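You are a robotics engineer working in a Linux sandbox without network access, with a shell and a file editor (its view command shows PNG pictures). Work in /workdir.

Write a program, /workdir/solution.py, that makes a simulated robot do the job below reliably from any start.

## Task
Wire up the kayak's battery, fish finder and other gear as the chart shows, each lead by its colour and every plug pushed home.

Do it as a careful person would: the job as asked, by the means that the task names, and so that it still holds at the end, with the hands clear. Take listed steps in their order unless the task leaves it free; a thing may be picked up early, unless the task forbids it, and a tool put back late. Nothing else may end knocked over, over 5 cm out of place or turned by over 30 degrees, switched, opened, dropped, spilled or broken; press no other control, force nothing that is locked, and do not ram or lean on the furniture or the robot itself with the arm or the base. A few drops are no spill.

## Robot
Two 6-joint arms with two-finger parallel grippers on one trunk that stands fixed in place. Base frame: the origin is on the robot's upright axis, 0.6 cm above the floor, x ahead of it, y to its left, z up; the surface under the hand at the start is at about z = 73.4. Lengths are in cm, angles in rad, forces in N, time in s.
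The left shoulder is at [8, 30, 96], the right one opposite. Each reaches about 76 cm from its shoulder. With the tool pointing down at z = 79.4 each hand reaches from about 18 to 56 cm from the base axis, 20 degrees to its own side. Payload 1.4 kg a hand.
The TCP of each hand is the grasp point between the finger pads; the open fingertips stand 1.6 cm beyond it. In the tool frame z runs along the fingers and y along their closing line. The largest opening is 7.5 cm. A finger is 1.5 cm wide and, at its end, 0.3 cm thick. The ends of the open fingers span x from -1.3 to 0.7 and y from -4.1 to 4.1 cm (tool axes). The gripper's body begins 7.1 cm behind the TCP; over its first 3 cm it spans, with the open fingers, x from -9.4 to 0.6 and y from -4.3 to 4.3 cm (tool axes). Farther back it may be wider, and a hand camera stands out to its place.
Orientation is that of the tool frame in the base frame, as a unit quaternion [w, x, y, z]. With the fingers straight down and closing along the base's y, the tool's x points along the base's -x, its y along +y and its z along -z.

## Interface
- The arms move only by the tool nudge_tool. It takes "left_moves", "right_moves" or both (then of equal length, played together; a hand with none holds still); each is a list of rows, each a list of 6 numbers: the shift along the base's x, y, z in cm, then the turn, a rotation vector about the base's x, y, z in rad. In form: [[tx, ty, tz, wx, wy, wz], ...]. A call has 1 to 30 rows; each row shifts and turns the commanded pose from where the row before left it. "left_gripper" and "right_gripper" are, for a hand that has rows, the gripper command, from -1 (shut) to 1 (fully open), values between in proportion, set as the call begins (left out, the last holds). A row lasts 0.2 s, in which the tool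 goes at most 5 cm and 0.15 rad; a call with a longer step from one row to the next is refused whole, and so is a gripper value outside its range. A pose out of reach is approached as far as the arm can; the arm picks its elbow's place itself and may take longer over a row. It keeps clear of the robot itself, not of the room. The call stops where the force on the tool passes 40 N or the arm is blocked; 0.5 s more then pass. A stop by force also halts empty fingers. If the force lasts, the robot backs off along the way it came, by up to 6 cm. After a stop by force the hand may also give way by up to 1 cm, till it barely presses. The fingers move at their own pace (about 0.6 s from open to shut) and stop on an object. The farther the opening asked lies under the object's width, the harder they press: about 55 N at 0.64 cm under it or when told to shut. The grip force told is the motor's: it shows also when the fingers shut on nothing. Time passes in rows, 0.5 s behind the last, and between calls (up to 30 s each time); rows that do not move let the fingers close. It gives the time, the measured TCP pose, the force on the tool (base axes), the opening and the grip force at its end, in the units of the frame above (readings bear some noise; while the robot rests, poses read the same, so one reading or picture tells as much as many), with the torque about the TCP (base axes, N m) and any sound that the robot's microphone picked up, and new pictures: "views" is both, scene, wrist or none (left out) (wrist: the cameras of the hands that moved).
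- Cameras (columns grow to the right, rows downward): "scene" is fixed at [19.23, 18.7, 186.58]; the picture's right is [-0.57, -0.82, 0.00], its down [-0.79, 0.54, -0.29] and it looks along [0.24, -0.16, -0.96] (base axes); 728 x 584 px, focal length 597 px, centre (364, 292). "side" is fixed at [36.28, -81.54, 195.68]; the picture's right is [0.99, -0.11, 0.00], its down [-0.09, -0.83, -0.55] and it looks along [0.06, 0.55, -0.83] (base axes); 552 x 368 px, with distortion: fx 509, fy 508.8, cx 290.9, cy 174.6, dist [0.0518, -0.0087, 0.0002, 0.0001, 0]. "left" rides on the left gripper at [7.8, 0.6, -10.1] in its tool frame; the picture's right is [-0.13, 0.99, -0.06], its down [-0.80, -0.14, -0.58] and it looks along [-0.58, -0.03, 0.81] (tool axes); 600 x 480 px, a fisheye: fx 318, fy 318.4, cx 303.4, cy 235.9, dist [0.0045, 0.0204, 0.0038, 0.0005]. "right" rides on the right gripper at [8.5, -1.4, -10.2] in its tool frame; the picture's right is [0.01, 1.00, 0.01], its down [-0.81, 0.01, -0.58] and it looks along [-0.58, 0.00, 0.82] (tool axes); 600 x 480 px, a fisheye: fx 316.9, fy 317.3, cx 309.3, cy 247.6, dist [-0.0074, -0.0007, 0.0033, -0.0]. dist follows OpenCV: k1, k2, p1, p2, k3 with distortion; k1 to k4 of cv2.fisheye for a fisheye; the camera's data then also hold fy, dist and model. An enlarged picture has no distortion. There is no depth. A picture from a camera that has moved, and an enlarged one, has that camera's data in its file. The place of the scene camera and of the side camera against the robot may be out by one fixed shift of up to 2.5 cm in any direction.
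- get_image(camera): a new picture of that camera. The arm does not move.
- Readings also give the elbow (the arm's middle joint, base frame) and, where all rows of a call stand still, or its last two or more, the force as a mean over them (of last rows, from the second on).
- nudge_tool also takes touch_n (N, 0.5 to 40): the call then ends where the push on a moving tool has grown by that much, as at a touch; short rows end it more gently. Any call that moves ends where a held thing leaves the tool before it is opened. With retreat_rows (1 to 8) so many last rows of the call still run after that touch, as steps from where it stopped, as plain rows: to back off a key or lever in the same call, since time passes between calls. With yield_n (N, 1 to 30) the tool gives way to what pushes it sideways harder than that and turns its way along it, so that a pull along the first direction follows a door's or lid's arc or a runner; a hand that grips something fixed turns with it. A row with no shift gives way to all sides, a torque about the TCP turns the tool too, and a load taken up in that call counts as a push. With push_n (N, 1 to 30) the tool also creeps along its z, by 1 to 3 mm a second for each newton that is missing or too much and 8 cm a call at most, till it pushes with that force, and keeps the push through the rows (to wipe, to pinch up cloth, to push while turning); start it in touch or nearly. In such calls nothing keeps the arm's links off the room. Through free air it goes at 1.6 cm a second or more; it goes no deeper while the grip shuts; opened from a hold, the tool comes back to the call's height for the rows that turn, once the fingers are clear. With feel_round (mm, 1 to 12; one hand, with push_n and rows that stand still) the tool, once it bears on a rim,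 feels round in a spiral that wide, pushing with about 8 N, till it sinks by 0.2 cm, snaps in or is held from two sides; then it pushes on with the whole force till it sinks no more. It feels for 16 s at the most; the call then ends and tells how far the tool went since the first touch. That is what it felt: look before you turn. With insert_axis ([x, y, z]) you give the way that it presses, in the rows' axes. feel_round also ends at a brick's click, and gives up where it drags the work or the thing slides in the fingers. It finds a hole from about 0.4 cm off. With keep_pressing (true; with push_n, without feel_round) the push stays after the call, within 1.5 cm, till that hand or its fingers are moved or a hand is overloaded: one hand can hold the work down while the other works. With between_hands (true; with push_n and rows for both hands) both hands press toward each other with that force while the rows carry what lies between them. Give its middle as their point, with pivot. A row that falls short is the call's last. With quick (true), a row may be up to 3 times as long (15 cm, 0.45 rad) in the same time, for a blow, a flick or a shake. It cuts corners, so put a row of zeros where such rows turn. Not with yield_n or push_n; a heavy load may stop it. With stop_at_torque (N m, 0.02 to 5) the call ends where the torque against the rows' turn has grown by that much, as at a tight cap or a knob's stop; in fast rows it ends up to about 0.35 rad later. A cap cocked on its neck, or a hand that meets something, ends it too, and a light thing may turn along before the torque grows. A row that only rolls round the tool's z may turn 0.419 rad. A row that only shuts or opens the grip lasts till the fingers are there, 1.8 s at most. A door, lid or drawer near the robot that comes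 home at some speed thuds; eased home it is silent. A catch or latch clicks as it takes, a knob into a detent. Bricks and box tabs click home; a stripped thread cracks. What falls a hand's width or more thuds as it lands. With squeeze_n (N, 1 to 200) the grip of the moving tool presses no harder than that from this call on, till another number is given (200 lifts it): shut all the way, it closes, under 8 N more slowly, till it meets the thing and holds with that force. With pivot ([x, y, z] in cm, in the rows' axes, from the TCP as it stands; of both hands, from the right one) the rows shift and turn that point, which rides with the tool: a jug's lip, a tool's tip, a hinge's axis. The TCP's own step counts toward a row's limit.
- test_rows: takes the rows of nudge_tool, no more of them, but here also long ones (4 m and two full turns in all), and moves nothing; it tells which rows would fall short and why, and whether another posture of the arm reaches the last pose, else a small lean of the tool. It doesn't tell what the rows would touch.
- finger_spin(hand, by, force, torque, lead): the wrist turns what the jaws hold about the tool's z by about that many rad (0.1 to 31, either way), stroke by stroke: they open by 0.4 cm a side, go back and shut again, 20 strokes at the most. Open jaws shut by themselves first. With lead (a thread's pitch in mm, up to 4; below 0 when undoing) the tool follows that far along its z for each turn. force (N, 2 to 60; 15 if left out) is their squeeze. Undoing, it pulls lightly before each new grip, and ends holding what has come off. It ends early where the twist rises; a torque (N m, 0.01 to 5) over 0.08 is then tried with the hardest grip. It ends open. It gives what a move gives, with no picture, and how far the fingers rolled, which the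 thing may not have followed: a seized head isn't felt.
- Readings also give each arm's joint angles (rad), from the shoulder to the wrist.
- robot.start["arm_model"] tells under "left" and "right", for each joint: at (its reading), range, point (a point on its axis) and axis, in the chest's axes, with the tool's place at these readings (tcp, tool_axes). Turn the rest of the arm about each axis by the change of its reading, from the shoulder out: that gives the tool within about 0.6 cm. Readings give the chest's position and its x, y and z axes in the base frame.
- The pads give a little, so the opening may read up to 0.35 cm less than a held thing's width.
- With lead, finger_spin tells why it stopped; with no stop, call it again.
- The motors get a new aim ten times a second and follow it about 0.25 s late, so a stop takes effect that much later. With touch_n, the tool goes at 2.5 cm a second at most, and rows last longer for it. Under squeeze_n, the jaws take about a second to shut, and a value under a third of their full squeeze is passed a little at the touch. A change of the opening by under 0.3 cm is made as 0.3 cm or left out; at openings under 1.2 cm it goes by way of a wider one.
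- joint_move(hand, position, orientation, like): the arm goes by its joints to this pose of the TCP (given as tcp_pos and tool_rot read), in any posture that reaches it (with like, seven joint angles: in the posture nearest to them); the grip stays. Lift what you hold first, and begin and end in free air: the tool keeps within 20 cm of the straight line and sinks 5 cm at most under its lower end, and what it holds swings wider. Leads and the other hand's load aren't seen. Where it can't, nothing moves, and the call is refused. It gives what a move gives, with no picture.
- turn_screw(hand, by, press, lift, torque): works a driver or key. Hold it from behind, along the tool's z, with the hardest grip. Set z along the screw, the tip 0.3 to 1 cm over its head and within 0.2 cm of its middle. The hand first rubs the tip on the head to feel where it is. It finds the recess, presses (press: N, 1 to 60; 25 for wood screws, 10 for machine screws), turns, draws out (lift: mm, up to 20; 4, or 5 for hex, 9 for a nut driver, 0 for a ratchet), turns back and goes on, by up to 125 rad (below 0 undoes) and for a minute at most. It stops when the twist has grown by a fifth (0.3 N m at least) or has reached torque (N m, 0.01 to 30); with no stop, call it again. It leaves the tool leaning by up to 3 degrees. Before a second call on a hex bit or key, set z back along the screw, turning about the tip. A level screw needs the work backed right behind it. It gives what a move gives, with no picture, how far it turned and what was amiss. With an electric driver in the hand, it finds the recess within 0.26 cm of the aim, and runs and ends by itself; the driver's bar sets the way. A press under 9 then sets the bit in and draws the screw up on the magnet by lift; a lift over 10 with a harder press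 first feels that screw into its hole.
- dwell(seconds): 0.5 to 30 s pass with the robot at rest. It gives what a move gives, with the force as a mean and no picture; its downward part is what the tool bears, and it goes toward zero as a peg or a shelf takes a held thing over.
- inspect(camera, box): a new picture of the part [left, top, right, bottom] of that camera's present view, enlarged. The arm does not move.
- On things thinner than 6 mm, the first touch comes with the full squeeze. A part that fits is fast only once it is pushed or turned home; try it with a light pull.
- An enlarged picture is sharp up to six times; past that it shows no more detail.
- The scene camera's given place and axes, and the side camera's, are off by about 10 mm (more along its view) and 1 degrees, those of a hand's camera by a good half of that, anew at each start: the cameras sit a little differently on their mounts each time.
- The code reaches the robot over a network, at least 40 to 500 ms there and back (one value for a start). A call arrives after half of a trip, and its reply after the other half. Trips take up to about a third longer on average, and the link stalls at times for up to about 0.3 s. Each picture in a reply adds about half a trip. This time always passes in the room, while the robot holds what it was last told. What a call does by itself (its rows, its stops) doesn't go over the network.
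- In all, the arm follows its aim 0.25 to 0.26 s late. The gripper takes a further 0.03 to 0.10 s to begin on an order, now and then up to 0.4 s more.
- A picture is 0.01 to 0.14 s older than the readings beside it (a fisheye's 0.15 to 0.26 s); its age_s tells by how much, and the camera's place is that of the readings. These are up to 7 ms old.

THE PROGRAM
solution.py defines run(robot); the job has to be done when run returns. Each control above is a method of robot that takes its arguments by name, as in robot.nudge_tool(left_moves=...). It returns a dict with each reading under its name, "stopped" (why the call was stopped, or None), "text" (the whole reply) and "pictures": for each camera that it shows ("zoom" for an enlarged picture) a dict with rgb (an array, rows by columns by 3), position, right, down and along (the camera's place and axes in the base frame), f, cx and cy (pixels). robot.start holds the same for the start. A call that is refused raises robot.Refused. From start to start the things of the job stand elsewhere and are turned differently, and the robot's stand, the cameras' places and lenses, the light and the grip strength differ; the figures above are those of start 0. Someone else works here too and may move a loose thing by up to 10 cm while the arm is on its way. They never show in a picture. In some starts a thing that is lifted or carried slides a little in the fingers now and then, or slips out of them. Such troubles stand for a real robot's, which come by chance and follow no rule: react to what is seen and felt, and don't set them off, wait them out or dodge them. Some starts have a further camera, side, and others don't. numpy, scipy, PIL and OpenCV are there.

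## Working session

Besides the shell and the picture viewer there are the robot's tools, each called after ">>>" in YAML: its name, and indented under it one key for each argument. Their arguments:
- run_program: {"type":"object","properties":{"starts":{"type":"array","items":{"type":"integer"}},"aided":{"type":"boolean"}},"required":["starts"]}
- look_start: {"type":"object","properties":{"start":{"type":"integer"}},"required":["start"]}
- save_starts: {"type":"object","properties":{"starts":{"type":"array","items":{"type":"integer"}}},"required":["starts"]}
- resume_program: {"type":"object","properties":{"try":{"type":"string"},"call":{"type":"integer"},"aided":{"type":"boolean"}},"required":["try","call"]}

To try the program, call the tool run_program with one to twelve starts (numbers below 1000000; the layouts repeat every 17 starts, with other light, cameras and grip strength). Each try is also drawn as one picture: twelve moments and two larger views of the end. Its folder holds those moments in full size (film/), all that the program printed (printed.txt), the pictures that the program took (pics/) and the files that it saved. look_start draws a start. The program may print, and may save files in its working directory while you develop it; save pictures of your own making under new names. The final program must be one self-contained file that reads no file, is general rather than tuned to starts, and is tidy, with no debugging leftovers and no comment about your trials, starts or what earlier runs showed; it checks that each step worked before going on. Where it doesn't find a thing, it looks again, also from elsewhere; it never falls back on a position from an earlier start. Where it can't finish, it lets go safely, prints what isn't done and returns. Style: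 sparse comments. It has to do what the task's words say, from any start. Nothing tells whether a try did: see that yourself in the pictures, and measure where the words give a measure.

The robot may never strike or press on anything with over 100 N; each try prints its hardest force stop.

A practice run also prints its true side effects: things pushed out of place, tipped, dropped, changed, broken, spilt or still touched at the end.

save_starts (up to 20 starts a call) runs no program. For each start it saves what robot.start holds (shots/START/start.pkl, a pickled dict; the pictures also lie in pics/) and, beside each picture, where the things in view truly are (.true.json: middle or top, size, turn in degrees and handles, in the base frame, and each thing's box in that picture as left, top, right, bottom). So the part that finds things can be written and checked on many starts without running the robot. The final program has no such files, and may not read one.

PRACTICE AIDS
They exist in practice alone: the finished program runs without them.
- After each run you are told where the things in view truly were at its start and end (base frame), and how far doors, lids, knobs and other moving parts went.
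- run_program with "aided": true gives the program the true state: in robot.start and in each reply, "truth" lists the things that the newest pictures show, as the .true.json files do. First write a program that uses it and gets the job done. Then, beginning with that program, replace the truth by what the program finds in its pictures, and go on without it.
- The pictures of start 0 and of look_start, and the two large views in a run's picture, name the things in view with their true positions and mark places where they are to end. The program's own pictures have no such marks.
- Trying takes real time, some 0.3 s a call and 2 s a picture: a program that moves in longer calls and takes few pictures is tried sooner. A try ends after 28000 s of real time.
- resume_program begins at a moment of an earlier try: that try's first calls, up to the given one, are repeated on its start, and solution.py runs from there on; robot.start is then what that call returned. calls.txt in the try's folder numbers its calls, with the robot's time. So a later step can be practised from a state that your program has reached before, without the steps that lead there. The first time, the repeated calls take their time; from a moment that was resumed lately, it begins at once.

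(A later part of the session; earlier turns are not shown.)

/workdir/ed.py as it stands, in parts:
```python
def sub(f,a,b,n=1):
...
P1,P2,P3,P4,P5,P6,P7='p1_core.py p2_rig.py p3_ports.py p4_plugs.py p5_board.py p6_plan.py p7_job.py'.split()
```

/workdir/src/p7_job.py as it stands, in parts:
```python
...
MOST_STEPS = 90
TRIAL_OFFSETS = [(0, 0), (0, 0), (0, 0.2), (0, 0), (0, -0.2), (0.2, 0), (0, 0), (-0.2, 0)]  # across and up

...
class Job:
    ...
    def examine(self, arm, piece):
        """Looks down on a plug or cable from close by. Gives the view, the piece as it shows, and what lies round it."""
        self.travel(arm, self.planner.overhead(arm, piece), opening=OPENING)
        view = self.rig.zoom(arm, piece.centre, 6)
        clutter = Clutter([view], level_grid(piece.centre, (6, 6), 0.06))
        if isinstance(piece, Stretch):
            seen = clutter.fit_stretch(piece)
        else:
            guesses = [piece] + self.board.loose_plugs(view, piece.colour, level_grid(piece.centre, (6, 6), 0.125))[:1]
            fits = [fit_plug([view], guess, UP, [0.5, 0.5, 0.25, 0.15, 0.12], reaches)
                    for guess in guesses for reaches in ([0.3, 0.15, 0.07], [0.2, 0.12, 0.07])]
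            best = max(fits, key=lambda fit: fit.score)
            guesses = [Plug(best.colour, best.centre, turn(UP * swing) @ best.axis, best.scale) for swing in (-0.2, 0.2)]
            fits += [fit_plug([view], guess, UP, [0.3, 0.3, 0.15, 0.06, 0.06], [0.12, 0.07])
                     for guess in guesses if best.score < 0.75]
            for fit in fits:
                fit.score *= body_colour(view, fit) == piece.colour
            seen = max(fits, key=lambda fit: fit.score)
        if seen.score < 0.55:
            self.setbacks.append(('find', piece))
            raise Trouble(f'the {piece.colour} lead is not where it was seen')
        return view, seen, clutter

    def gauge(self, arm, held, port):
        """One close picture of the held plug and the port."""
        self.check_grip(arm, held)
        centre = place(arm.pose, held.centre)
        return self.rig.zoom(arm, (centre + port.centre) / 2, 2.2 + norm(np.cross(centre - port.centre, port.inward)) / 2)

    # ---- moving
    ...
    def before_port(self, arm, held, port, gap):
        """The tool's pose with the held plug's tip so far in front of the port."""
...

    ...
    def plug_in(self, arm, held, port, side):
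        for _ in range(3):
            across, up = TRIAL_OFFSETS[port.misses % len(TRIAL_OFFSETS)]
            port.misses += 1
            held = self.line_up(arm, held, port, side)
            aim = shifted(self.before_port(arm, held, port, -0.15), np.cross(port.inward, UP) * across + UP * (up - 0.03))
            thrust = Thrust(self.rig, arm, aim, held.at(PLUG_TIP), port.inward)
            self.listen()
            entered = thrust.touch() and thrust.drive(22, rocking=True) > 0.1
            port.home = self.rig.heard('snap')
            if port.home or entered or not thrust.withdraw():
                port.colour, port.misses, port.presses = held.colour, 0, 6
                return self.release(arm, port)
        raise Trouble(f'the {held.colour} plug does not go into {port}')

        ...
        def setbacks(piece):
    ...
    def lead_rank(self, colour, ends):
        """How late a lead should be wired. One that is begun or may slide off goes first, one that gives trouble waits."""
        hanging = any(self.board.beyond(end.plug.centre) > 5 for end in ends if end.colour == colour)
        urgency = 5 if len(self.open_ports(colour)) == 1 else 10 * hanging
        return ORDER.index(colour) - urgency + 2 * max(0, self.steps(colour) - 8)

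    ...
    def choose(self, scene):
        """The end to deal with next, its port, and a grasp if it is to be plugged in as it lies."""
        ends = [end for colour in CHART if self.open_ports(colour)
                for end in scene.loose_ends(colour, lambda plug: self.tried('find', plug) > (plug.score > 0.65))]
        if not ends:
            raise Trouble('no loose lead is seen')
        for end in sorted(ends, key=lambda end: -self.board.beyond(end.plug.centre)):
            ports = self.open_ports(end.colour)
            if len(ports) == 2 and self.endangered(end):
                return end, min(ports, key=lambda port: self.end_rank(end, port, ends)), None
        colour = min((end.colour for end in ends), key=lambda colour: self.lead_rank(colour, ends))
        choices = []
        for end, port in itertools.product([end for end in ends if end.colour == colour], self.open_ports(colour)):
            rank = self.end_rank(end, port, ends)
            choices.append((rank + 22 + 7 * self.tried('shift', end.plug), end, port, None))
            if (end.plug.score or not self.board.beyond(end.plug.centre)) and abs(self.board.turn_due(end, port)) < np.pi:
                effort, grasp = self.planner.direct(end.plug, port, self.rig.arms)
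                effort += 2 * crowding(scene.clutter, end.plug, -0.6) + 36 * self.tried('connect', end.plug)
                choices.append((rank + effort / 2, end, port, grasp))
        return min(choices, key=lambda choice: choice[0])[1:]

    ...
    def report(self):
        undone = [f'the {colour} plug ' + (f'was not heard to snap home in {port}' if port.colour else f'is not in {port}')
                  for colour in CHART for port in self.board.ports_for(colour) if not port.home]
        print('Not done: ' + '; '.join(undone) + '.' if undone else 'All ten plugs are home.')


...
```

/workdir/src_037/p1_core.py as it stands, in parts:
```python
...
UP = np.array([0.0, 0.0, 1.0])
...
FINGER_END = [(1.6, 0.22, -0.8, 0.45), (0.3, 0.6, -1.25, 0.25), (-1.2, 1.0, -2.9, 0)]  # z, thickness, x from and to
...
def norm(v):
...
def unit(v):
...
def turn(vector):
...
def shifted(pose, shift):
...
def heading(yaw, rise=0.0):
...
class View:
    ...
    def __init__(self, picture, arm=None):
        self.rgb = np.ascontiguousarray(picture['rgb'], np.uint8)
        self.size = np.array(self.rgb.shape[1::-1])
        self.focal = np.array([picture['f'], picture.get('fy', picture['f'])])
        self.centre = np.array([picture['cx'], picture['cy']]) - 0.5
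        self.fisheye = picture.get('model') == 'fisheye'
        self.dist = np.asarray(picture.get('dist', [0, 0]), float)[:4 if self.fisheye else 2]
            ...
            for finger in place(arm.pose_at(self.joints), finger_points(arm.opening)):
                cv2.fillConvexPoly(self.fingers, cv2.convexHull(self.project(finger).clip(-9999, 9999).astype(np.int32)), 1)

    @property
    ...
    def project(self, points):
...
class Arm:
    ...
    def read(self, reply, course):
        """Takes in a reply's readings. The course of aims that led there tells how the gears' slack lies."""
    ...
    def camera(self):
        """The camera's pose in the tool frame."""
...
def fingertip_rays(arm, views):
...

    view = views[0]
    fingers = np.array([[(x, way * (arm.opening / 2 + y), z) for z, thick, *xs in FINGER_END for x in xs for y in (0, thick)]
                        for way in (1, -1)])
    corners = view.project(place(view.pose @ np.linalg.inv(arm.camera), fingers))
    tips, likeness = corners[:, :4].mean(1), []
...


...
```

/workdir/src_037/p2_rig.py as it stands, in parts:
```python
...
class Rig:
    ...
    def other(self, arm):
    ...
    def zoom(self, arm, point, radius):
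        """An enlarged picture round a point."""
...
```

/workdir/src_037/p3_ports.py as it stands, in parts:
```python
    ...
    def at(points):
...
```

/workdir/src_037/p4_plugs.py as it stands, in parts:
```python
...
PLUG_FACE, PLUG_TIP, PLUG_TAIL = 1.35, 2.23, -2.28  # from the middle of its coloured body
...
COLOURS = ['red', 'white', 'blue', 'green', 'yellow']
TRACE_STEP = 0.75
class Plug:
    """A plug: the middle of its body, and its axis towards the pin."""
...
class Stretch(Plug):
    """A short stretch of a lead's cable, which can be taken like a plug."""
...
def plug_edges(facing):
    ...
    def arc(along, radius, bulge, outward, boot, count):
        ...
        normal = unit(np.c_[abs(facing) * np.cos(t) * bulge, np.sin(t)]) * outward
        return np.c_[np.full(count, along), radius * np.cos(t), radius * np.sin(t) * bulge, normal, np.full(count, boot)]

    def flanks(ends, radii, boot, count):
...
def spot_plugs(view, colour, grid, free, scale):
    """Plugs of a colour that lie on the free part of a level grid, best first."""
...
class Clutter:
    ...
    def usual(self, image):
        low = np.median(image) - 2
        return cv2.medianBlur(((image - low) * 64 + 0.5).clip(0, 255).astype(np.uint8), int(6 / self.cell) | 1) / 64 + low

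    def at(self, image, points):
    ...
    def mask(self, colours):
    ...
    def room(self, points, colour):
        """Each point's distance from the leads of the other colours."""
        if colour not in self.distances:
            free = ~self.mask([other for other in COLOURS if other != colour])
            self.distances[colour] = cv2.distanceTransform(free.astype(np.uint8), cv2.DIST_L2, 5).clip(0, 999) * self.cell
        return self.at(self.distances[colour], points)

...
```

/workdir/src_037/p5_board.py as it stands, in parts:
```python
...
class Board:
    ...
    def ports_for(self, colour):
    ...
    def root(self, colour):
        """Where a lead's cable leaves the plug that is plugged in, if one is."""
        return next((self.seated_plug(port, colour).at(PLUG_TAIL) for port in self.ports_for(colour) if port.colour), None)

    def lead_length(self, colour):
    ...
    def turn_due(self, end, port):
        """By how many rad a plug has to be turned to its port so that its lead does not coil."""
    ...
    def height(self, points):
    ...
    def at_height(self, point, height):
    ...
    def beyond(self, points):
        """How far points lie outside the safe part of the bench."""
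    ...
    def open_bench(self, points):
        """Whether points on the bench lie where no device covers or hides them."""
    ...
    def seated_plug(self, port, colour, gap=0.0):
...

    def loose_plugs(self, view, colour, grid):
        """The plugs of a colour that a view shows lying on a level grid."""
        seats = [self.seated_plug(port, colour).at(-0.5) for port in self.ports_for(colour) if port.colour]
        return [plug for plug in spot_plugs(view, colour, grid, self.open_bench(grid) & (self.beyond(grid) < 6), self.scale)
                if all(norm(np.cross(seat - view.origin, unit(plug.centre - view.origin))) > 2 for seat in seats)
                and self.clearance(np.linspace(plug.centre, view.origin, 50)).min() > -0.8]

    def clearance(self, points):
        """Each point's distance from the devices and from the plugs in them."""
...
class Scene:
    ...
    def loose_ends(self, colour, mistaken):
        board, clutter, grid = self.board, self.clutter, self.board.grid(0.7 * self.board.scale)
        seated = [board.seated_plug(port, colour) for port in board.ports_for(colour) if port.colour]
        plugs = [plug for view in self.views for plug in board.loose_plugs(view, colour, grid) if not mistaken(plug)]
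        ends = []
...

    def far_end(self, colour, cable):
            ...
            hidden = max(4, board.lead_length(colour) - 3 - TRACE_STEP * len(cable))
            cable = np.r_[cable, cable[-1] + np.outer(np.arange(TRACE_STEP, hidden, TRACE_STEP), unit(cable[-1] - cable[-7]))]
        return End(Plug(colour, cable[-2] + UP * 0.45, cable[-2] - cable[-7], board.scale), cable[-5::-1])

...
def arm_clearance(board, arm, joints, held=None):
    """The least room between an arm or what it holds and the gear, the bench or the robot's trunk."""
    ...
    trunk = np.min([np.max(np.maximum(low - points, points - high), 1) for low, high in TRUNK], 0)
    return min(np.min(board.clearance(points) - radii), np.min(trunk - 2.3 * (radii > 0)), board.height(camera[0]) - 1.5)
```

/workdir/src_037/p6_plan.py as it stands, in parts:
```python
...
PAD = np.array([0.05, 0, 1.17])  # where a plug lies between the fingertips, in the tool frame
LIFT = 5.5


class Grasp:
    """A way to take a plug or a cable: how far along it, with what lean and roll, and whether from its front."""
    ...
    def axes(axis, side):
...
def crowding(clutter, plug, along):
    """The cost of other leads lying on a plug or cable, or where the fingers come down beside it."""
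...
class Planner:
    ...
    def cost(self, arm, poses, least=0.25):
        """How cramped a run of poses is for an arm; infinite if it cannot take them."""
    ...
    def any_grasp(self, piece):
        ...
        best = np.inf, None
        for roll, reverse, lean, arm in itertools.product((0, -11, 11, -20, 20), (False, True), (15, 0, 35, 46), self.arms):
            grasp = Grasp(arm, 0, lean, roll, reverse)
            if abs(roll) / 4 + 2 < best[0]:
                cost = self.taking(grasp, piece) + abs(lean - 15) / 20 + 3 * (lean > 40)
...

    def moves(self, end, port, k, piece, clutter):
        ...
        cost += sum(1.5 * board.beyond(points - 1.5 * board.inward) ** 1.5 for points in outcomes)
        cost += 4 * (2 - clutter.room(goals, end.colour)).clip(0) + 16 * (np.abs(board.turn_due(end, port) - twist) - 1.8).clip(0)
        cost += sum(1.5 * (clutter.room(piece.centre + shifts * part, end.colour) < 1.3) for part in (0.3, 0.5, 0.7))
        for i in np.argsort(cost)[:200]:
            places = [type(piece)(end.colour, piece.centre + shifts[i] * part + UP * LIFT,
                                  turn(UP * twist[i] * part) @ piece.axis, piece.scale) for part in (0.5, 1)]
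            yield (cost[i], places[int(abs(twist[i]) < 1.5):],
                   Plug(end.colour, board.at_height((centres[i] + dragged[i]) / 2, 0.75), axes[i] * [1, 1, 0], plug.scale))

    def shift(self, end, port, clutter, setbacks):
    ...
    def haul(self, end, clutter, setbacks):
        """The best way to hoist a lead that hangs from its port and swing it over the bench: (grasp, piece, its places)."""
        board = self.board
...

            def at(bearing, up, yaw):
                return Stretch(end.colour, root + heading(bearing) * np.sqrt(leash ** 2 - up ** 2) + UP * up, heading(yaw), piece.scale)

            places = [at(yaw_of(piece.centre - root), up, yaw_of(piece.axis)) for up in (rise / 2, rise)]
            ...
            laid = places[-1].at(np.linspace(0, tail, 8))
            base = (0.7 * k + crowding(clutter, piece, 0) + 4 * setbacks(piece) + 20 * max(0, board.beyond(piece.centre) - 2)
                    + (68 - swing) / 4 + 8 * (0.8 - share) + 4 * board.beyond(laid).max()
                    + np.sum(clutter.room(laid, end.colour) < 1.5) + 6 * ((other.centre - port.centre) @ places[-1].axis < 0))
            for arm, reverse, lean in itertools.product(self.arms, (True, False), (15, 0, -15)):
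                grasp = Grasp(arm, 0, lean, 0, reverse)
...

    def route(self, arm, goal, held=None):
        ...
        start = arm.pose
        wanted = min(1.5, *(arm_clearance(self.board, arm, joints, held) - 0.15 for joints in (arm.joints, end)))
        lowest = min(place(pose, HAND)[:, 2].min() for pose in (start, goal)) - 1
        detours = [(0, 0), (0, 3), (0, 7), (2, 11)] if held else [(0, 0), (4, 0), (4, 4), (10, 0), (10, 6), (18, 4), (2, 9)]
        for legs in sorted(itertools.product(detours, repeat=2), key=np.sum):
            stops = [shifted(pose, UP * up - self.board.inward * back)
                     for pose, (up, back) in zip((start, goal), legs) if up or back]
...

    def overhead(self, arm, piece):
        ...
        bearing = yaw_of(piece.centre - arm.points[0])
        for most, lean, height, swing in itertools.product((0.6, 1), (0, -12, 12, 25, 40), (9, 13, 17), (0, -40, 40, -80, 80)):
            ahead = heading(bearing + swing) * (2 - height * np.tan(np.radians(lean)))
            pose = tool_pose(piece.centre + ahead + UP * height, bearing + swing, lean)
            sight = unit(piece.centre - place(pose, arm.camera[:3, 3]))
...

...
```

```bash
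cd /workdir && cat > tmp/e.py <<'EOF'
from ed import *
# route fallback
sub(P6,"""        wanted = min(1.5, *(arm_clearance(self.board, arm, joints, held) - 0.15 for joints in (arm.joints, end)))
""","""        room = min(arm_clearance(self.board, arm, joints, held) for joints in (arm.joints, end)) - 0.15
""")
sub(P6,"""        detours = [(0, 0), (0, 3), (0, 7), (2, 11)] if held else [(0, 0), (4, 0), (4, 4), (10, 0), (10, 6), (18, 4), (2, 9)]
        for legs in sorted(itertools.product(detours, repeat=2), key=np.sum):
""","""        detours = sorted(itertools.product(LOADED_DETOURS if held else DETOURS, repeat=2), key=np.sum)
        for wanted, legs in itertools.product((min(1.5, room), min(0.7, room)), detours):
""")
sub(P6,"""LIFT = 5.5
""","""LIFT = 5.5
DETOURS = [(0, 0), (4, 0), (4, 4), (10, 0), (10, 6), (18, 4), (2, 9)]  # up, and back from the gear
LOADED_DETOURS = [(0, 0), (0, 3), (0, 7), (2, 11)]
""")
# long lines
sub(P1,"""                cv2.fillConvexPoly(self.fingers, cv2.convexHull(self.project(finger).clip(-9999, 9999).astype(np.int32)), 1)
""","""                corners = self.project(finger).clip(-9999, 9999).astype(np.int32)
                cv2.fillConvexPoly(self.fingers, cv2.convexHull(corners), 1)
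""")
sub(P1,"""    fingers = np.array([[(x, way * (arm.opening / 2 + y), z) for z, thick, *xs in FINGER_END for x in xs for y in (0, thick)]
                        for way in (1, -1)])
""","""    fingers = np.array([[(x, way * (arm.opening / 2 + y), z) for z, thick, *xs in FINGER_END
                         for x in xs for y in (0, thick)] for way in (1, -1)])
""")
sub(P4,"""        return np.c_[np.full(count, along), radius * np.cos(t), radius * np.sin(t) * bulge, normal, np.full(count, boot)]
""","""        rim = radius * np.c_[np.cos(t), np.sin(t) * bulge]
        return np.c_[np.full(count, along), rim, normal, np.full(count, boot)]
""")
sub(P4,"""        return cv2.medianBlur(((image - low) * 64 + 0.5).clip(0, 255).astype(np.uint8), int(6 / self.cell) | 1) / 64 + low
""","""        levels = ((image - low) * 64 + 0.5).clip(0, 255).astype(np.uint8)
        return cv2.medianBlur(levels, int(6 / self.cell) | 1) / 64 + low
""")
sub(P4,"""            free = ~self.mask([other for other in COLOURS if other != colour])
            self.distances[colour] = cv2.distanceTransform(free.astype(np.uint8), cv2.DIST_L2, 5).clip(0, 999) * self.cell
""","""            free = np.uint8(~self.mask([other for other in COLOURS if other != colour]))
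            self.distances[colour] = cv2.distanceTransform(free, cv2.DIST_L2, 5).clip(0, 999) * self.cell
""")
sub(P5,"""        return next((self.seated_plug(port, colour).at(PLUG_TAIL) for port in self.ports_for(colour) if port.colour), None)
""","""        return next((plug.at(PLUG_TAIL) for plug in self.seated_plugs(colour)), None)
""")
sub(P5,"""    def loose_plugs(self, view, colour, grid):
""","""    def seated_plugs(self, colour):
        return [self.seated_plug(port, colour) for port in self.ports_for(colour) if port.colour]

    def loose_plugs(self, view, colour, grid):
""")
sub(P5,"""        seats = [self.seated_plug(port, colour).at(-0.5) for port in self.ports_for(colour) if port.colour]
        return [plug for plug in spot_plugs(view, colour, grid, self.open_bench(grid) & (self.beyond(grid) < 6), self.scale)
""","""        seats = [plug.at(-0.5) for plug in self.seated_plugs(colour)]
        free = self.open_bench(grid) & (self.beyond(grid) < 6)
        return [plug for plug in spot_plugs(view, colour, grid, free, self.scale)
""")
sub(P5,"""        seated = [board.seated_plug(port, colour) for port in board.ports_for(colour) if port.colour]
""","""        seated = board.seated_plugs(colour)
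""")
sub(P5,"""            cable = np.r_[cable, cable[-1] + np.outer(np.arange(TRACE_STEP, hidden, TRACE_STEP), unit(cable[-1] - cable[-7]))]
""","""            onward = np.outer(np.arange(TRACE_STEP, hidden, TRACE_STEP), unit(cable[-1] - cable[-7]))
            cable = np.r_[cable, cable[-1] + onward]
""")
sub(P5,"""    return min(np.min(board.clearance(points) - radii), np.min(trunk - 2.3 * (radii > 0)), board.height(camera[0]) - 1.5)
""","""    bench = board.height(camera[0]) - 1.5
    return min(np.min(board.clearance(points) - radii), np.min(trunk - 2.3 * (radii > 0)), bench)
""")
sub(P6,"""        for roll, reverse, lean, arm in itertools.product((0, -11, 11, -20, 20), (False, True), (15, 0, 35, 46), self.arms):
""","""        for roll, reverse, lean, arm in itertools.product(
                (0, -11, 11, -20, 20), (False, True), (15, 0, 35, 46), self.arms):
""")
sub(P6,"""        cost += 4 * (2 - clutter.room(goals, end.colour)).clip(0) + 16 * (np.abs(board.turn_due(end, port) - twist) - 1.8).clip(0)
""","""        cost += 4 * (2 - clutter.room(goals, end.colour)).clip(0)
        cost += 16 * (np.abs(board.turn_due(end, port) - twist) - 1.8).clip(0)
""")
sub(P6,"""            yield (cost[i], places[int(abs(twist[i]) < 1.5):],
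                   Plug(end.colour, board.at_height((centres[i] + dragged[i]) / 2, 0.75), axes[i] * [1, 1, 0], plug.scale))
""","""            centre = board.at_height((centres[i] + dragged[i]) / 2, 0.75)
            yield cost[i], places[int(abs(twist[i]) < 1.5):], Plug(end.colour, centre, axes[i] * [1, 1, 0], plug.scale)
""")
sub(P6,"""The best way to hoist a lead that hangs from its port and swing it over the bench: (grasp, piece, its places).""",
"""The best way to hoist a lead that hangs from its port back over the bench: (grasp, piece, its places).""")
sub(P6,"""                return Stretch(end.colour, root + heading(bearing) * np.sqrt(leash ** 2 - up ** 2) + UP * up, heading(yaw), piece.scale)
""","""                centre = root + heading(bearing) * np.sqrt(leash ** 2 - up ** 2) + UP * up
                return Stretch(end.colour, centre, heading(yaw), piece.scale)
""")
sub(P6,"""            base = (0.7 * k + crowding(clutter, piece, 0) + 4 * setbacks(piece) + 20 * max(0, board.beyond(piece.centre) - 2)
                    + (68 - swing) / 4 + 8 * (0.8 - share) + 4 * board.beyond(laid).max()
                    + np.sum(clutter.room(laid, end.colour) < 1.5) + 6 * ((other.centre - port.centre) @ places[-1].axis < 0))
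""","""            base = 0.7 * k + crowding(clutter, piece, 0) + 4 * setbacks(piece) + (68 - swing) / 4 + 8 * (0.8 - share)
            base += 20 * max(0, board.beyond(piece.centre) - 2) + 4 * board.beyond(laid).max()
            base += np.sum(clutter.room(laid, end.colour) < 1.5)
            base += 6 * ((other.centre - port.centre) @ places[-1].axis < 0)
""")
sub(P6,"""        for most, lean, height, swing in itertools.product((0.6, 1), (0, -12, 12, 25, 40), (9, 13, 17), (0, -40, 40, -80, 80)):
""","""        for most, lean, height, swing in itertools.product(
                (0.6, 1), (0, -12, 12, 25, 40), (9, 13, 17), (0, -40, 40, -80, 80)):
""")
sub(P7,"""Looks down on a plug or cable from close by. Gives the view, the piece as it shows, and what lies round it.""",
"""Looks closely at a plug or cable. Gives the view, the piece as it shows, and what lies round it.""")
sub(P7,"""            guesses = [Plug(best.colour, best.centre, turn(UP * swing) @ best.axis, best.scale) for swing in (-0.2, 0.2)]
""","""            guesses = [Plug(best.colour, best.centre, turn(UP * swing) @ best.axis, best.scale)
                       for swing in (-0.2, 0.2)]
""")
sub(P7,"""        return self.rig.zoom(arm, (centre + port.centre) / 2, 2.2 + norm(np.cross(centre - port.centre, port.inward)) / 2)
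""","""        apart = norm(np.cross(centre - port.centre, port.inward))
        return self.rig.zoom(arm, (centre + port.centre) / 2, 2.2 + apart / 2)
""")
sub(P7,"""            aim = shifted(self.before_port(arm, held, port, -0.15), np.cross(port.inward, UP) * across + UP * (up - 0.03))
""","""            offset = np.cross(port.inward, UP) * across + UP * (up - 0.03)
            aim = shifted(self.before_port(arm, held, port, -0.15), offset)
""")
sub(P7,"""How late a lead should be wired. One that is begun or may slide off goes first, one that gives trouble waits.""",
"""How late to wire a lead. One that is begun or may slide off goes first, one that gives trouble waits.""")
sub(P7,"""            if (end.plug.score or not self.board.beyond(end.plug.centre)) and abs(self.board.turn_due(end, port)) < np.pi:
""","""            at_hand = end.plug.score or not self.board.beyond(end.plug.centre)
            if at_hand and abs(self.board.turn_due(end, port)) < np.pi:
""")
sub(P7,"""        undone = [f'the {colour} plug ' + (f'was not heard to snap home in {port}' if port.colour else f'is not in {port}')
""","""        undone = [f'the {colour} plug {"was not heard to snap home" if port.colour else "is not"} in {port}'
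""")
sub(P7,'TRIAL_OFFSETS','SEARCH_OFFSETS',0)
import glob
for f in sorted(glob.glob('/workdir/src/p[2-7]*.py')):
    s=open(f).read().strip('\n');open(f,'w').write('\n\n'+s+'\n')
s=open('/workdir/src/p1_core.py').read().strip('\n');open('/workdir/src/p1_core.py','w').write(s+'\n')
EOF
python3 - < tmp/e.py && ./build.sh d1 && python3 - < tmp/g.py; awk 'length>120 {print FILENAME":"FNR": "$0}' src/p[0-9]*.py
```

```text
w[ 21.5 -44.3  74.5] y-116 r2 s0.54 4.938012040785383 G(r l48 r0) [-0.2   0.17  2.52  0.67  2.38  1.9 ] [-0.47  0.07  2.74 -0.48  1.31 -0.27]
False [1.6 2.7 3.1 3.6 4.  4.  3.3 2.7 2.1 1.7 1.3 1.1 1.1 1.2 1.5 2.  2.6]
16
w[ 21.4 -52.6  74.5] y-126 r1 s0.72 3.056983848250186 G(r l48 r0) [-0.55  0.27  2.36  0.55  2.41  1.66] [-0.48  0.07  2.75 -0.51  1.3  -0.27]
False [3.2 3.4 3.7 4.  4.3 4.7 4.8 4.6 3.9 3.2 2.6 2.1 1.7 1.5 1.4 1.4 1.6 2.  2.6]
18
w[ 22.  -52.4  74.5] y-127 r1 s0.84 3.9600318714228893 G(r l48 r0) [-0.53  0.3   2.32  0.59  2.41  1.71] [-0.47  0.07  2.75 -0.51  1.3  -0.27]
False [3.9 3.8 4.  4.5 4.7 5.1 5.3 5.2 4.3 3.6 2.9 2.3 1.9 1.6 1.4 1.4 1.5 1.8 2.3]
18
```

```bash
cd /workdir && ls runs/037_start101 | grep -v pkl; ls runs/037_start101/pics | head; ls runs/037_start101/film; ls shots | tr '\n' ' '
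```

```text
calls.txt
film
film.png
pics
printed.txt
solution.py
000_left.json
000_left.png
000_right.json
000_right.png
000_scene.json
000_scene.png
000_side.json
000_side.png
002_left.json
002_left.png
00_0s.png
01_53s.png
02_91s.png
03_128s.png
04_183s.png
05_263s.png
06_371s.png
07_520s.png
08_727s.png
09_852s.png
10_997s.png
11_1168s.png
0 1 10 11 12 13 14 15 16 2 3 4 5 6 7 8 9 
```

View /workdir/runs/037_start101/film.png

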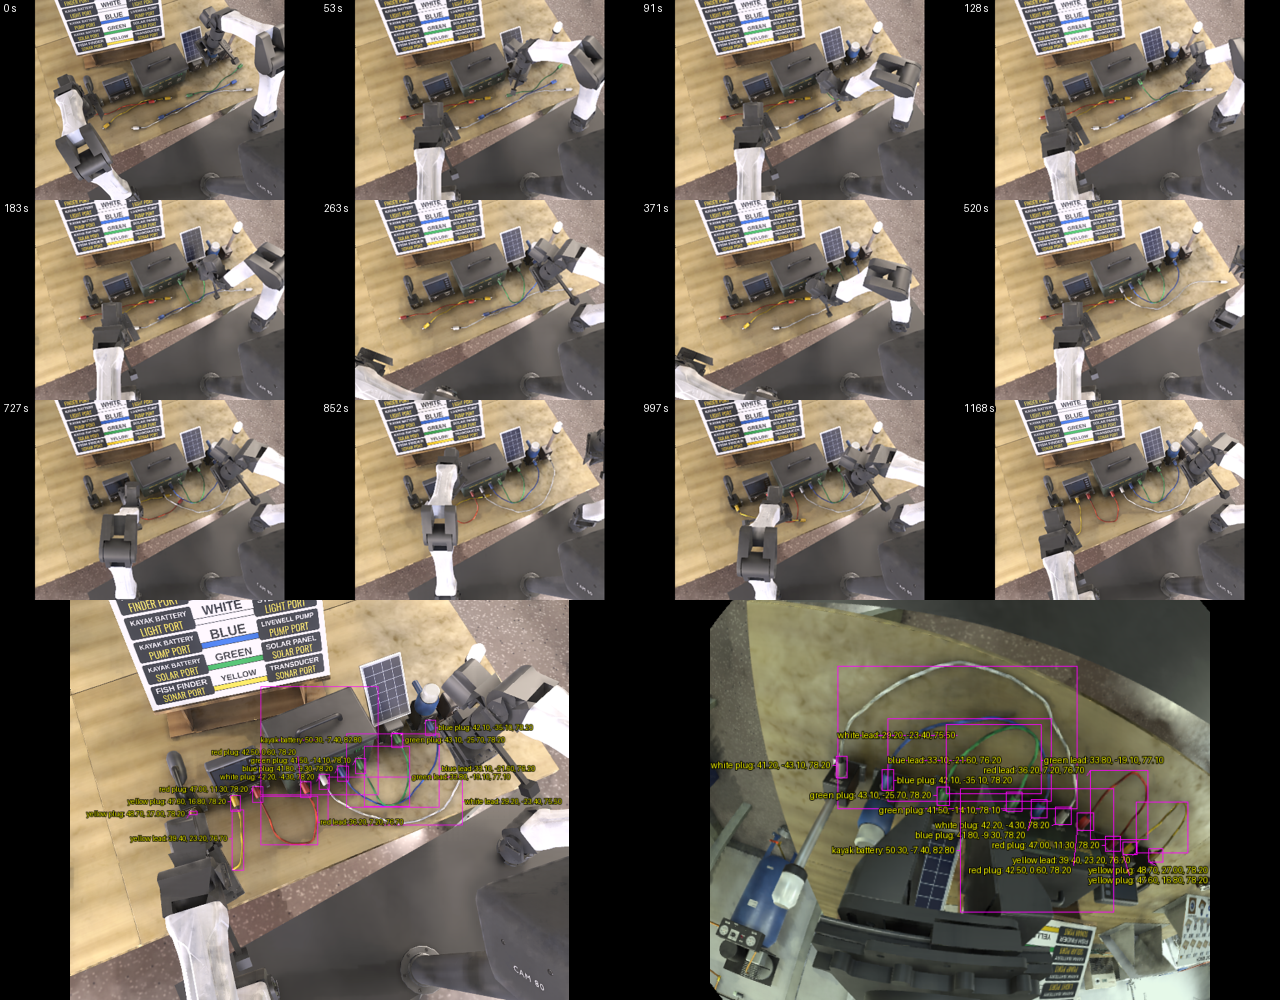

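```bash
cd /workdir && cat src/p[0-9]*.py > solution.py && python3 -m py_compile solution.py && (python3 -m pyflakes solution.py 2>&1 | head); python3 - <<'EOF'
import ast,builtins
src=open('/workdir/solution.py').read();t=ast.parse(src)
defined=set(dir(builtins))
for n in ast.walk(t):
    if isinstance(n,(ast.FunctionDef,ast.ClassDef)):defined.add(n.name)
    elif isinstance(n,ast.Name) and isinstance(n.ctx,ast.Store):defined.add(n.id)
    elif isinstance(n,ast.arg):defined.add(n.arg)
    elif isinstance(n,ast.alias):defined.add((n.asname or n.name).split('.')[0])
    elif isinstance(n,ast.ExceptHandler) and n.name:defined.add(n.name)
used={n.id for n in ast.walk(t) if isinstance(n,ast.Name) and isinstance(n.ctx,ast.Load)}
attrs={n.attr for n in ast.walk(t) if isinstance(n,ast.Attribute)}
print('undefined',used-defined)
print('unused',[n.name for n in ast.walk(t) if isinstance(n,(ast.FunctionDef,ast.ClassDef)) and n.name not in used|attrs])
print('unused const',[x.id for n in t.body if isinstance(n,ast.Assign) for g in n.targets for x in ast.walk(g) if isinstance(x,ast.Name) and x.id not in used])
EOF
grep -n "open(\|pickle\|truth\|print(" solution.py; wc solution.py; cp -r src src_038
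```

```text
python3.13: No module named pyflakes
undefined set()
unused ['run', '__init__', '__init__', '__init__', '__init__', '__init__', '__init__', '__init__', '__str__', '__init__', '__init__', '__init__', '__init__', '__init__', '__init__']
unused const []
1927:                print(f'Looking again, as {trouble}.')
1935:        print('Not done: ' + '; '.join(undone) + '.' if undone else 'All ten plugs are home.')
1943:        print(f'Not done: nothing is wired, as {trouble}.')
  1947  12190 100988 solution.py
```

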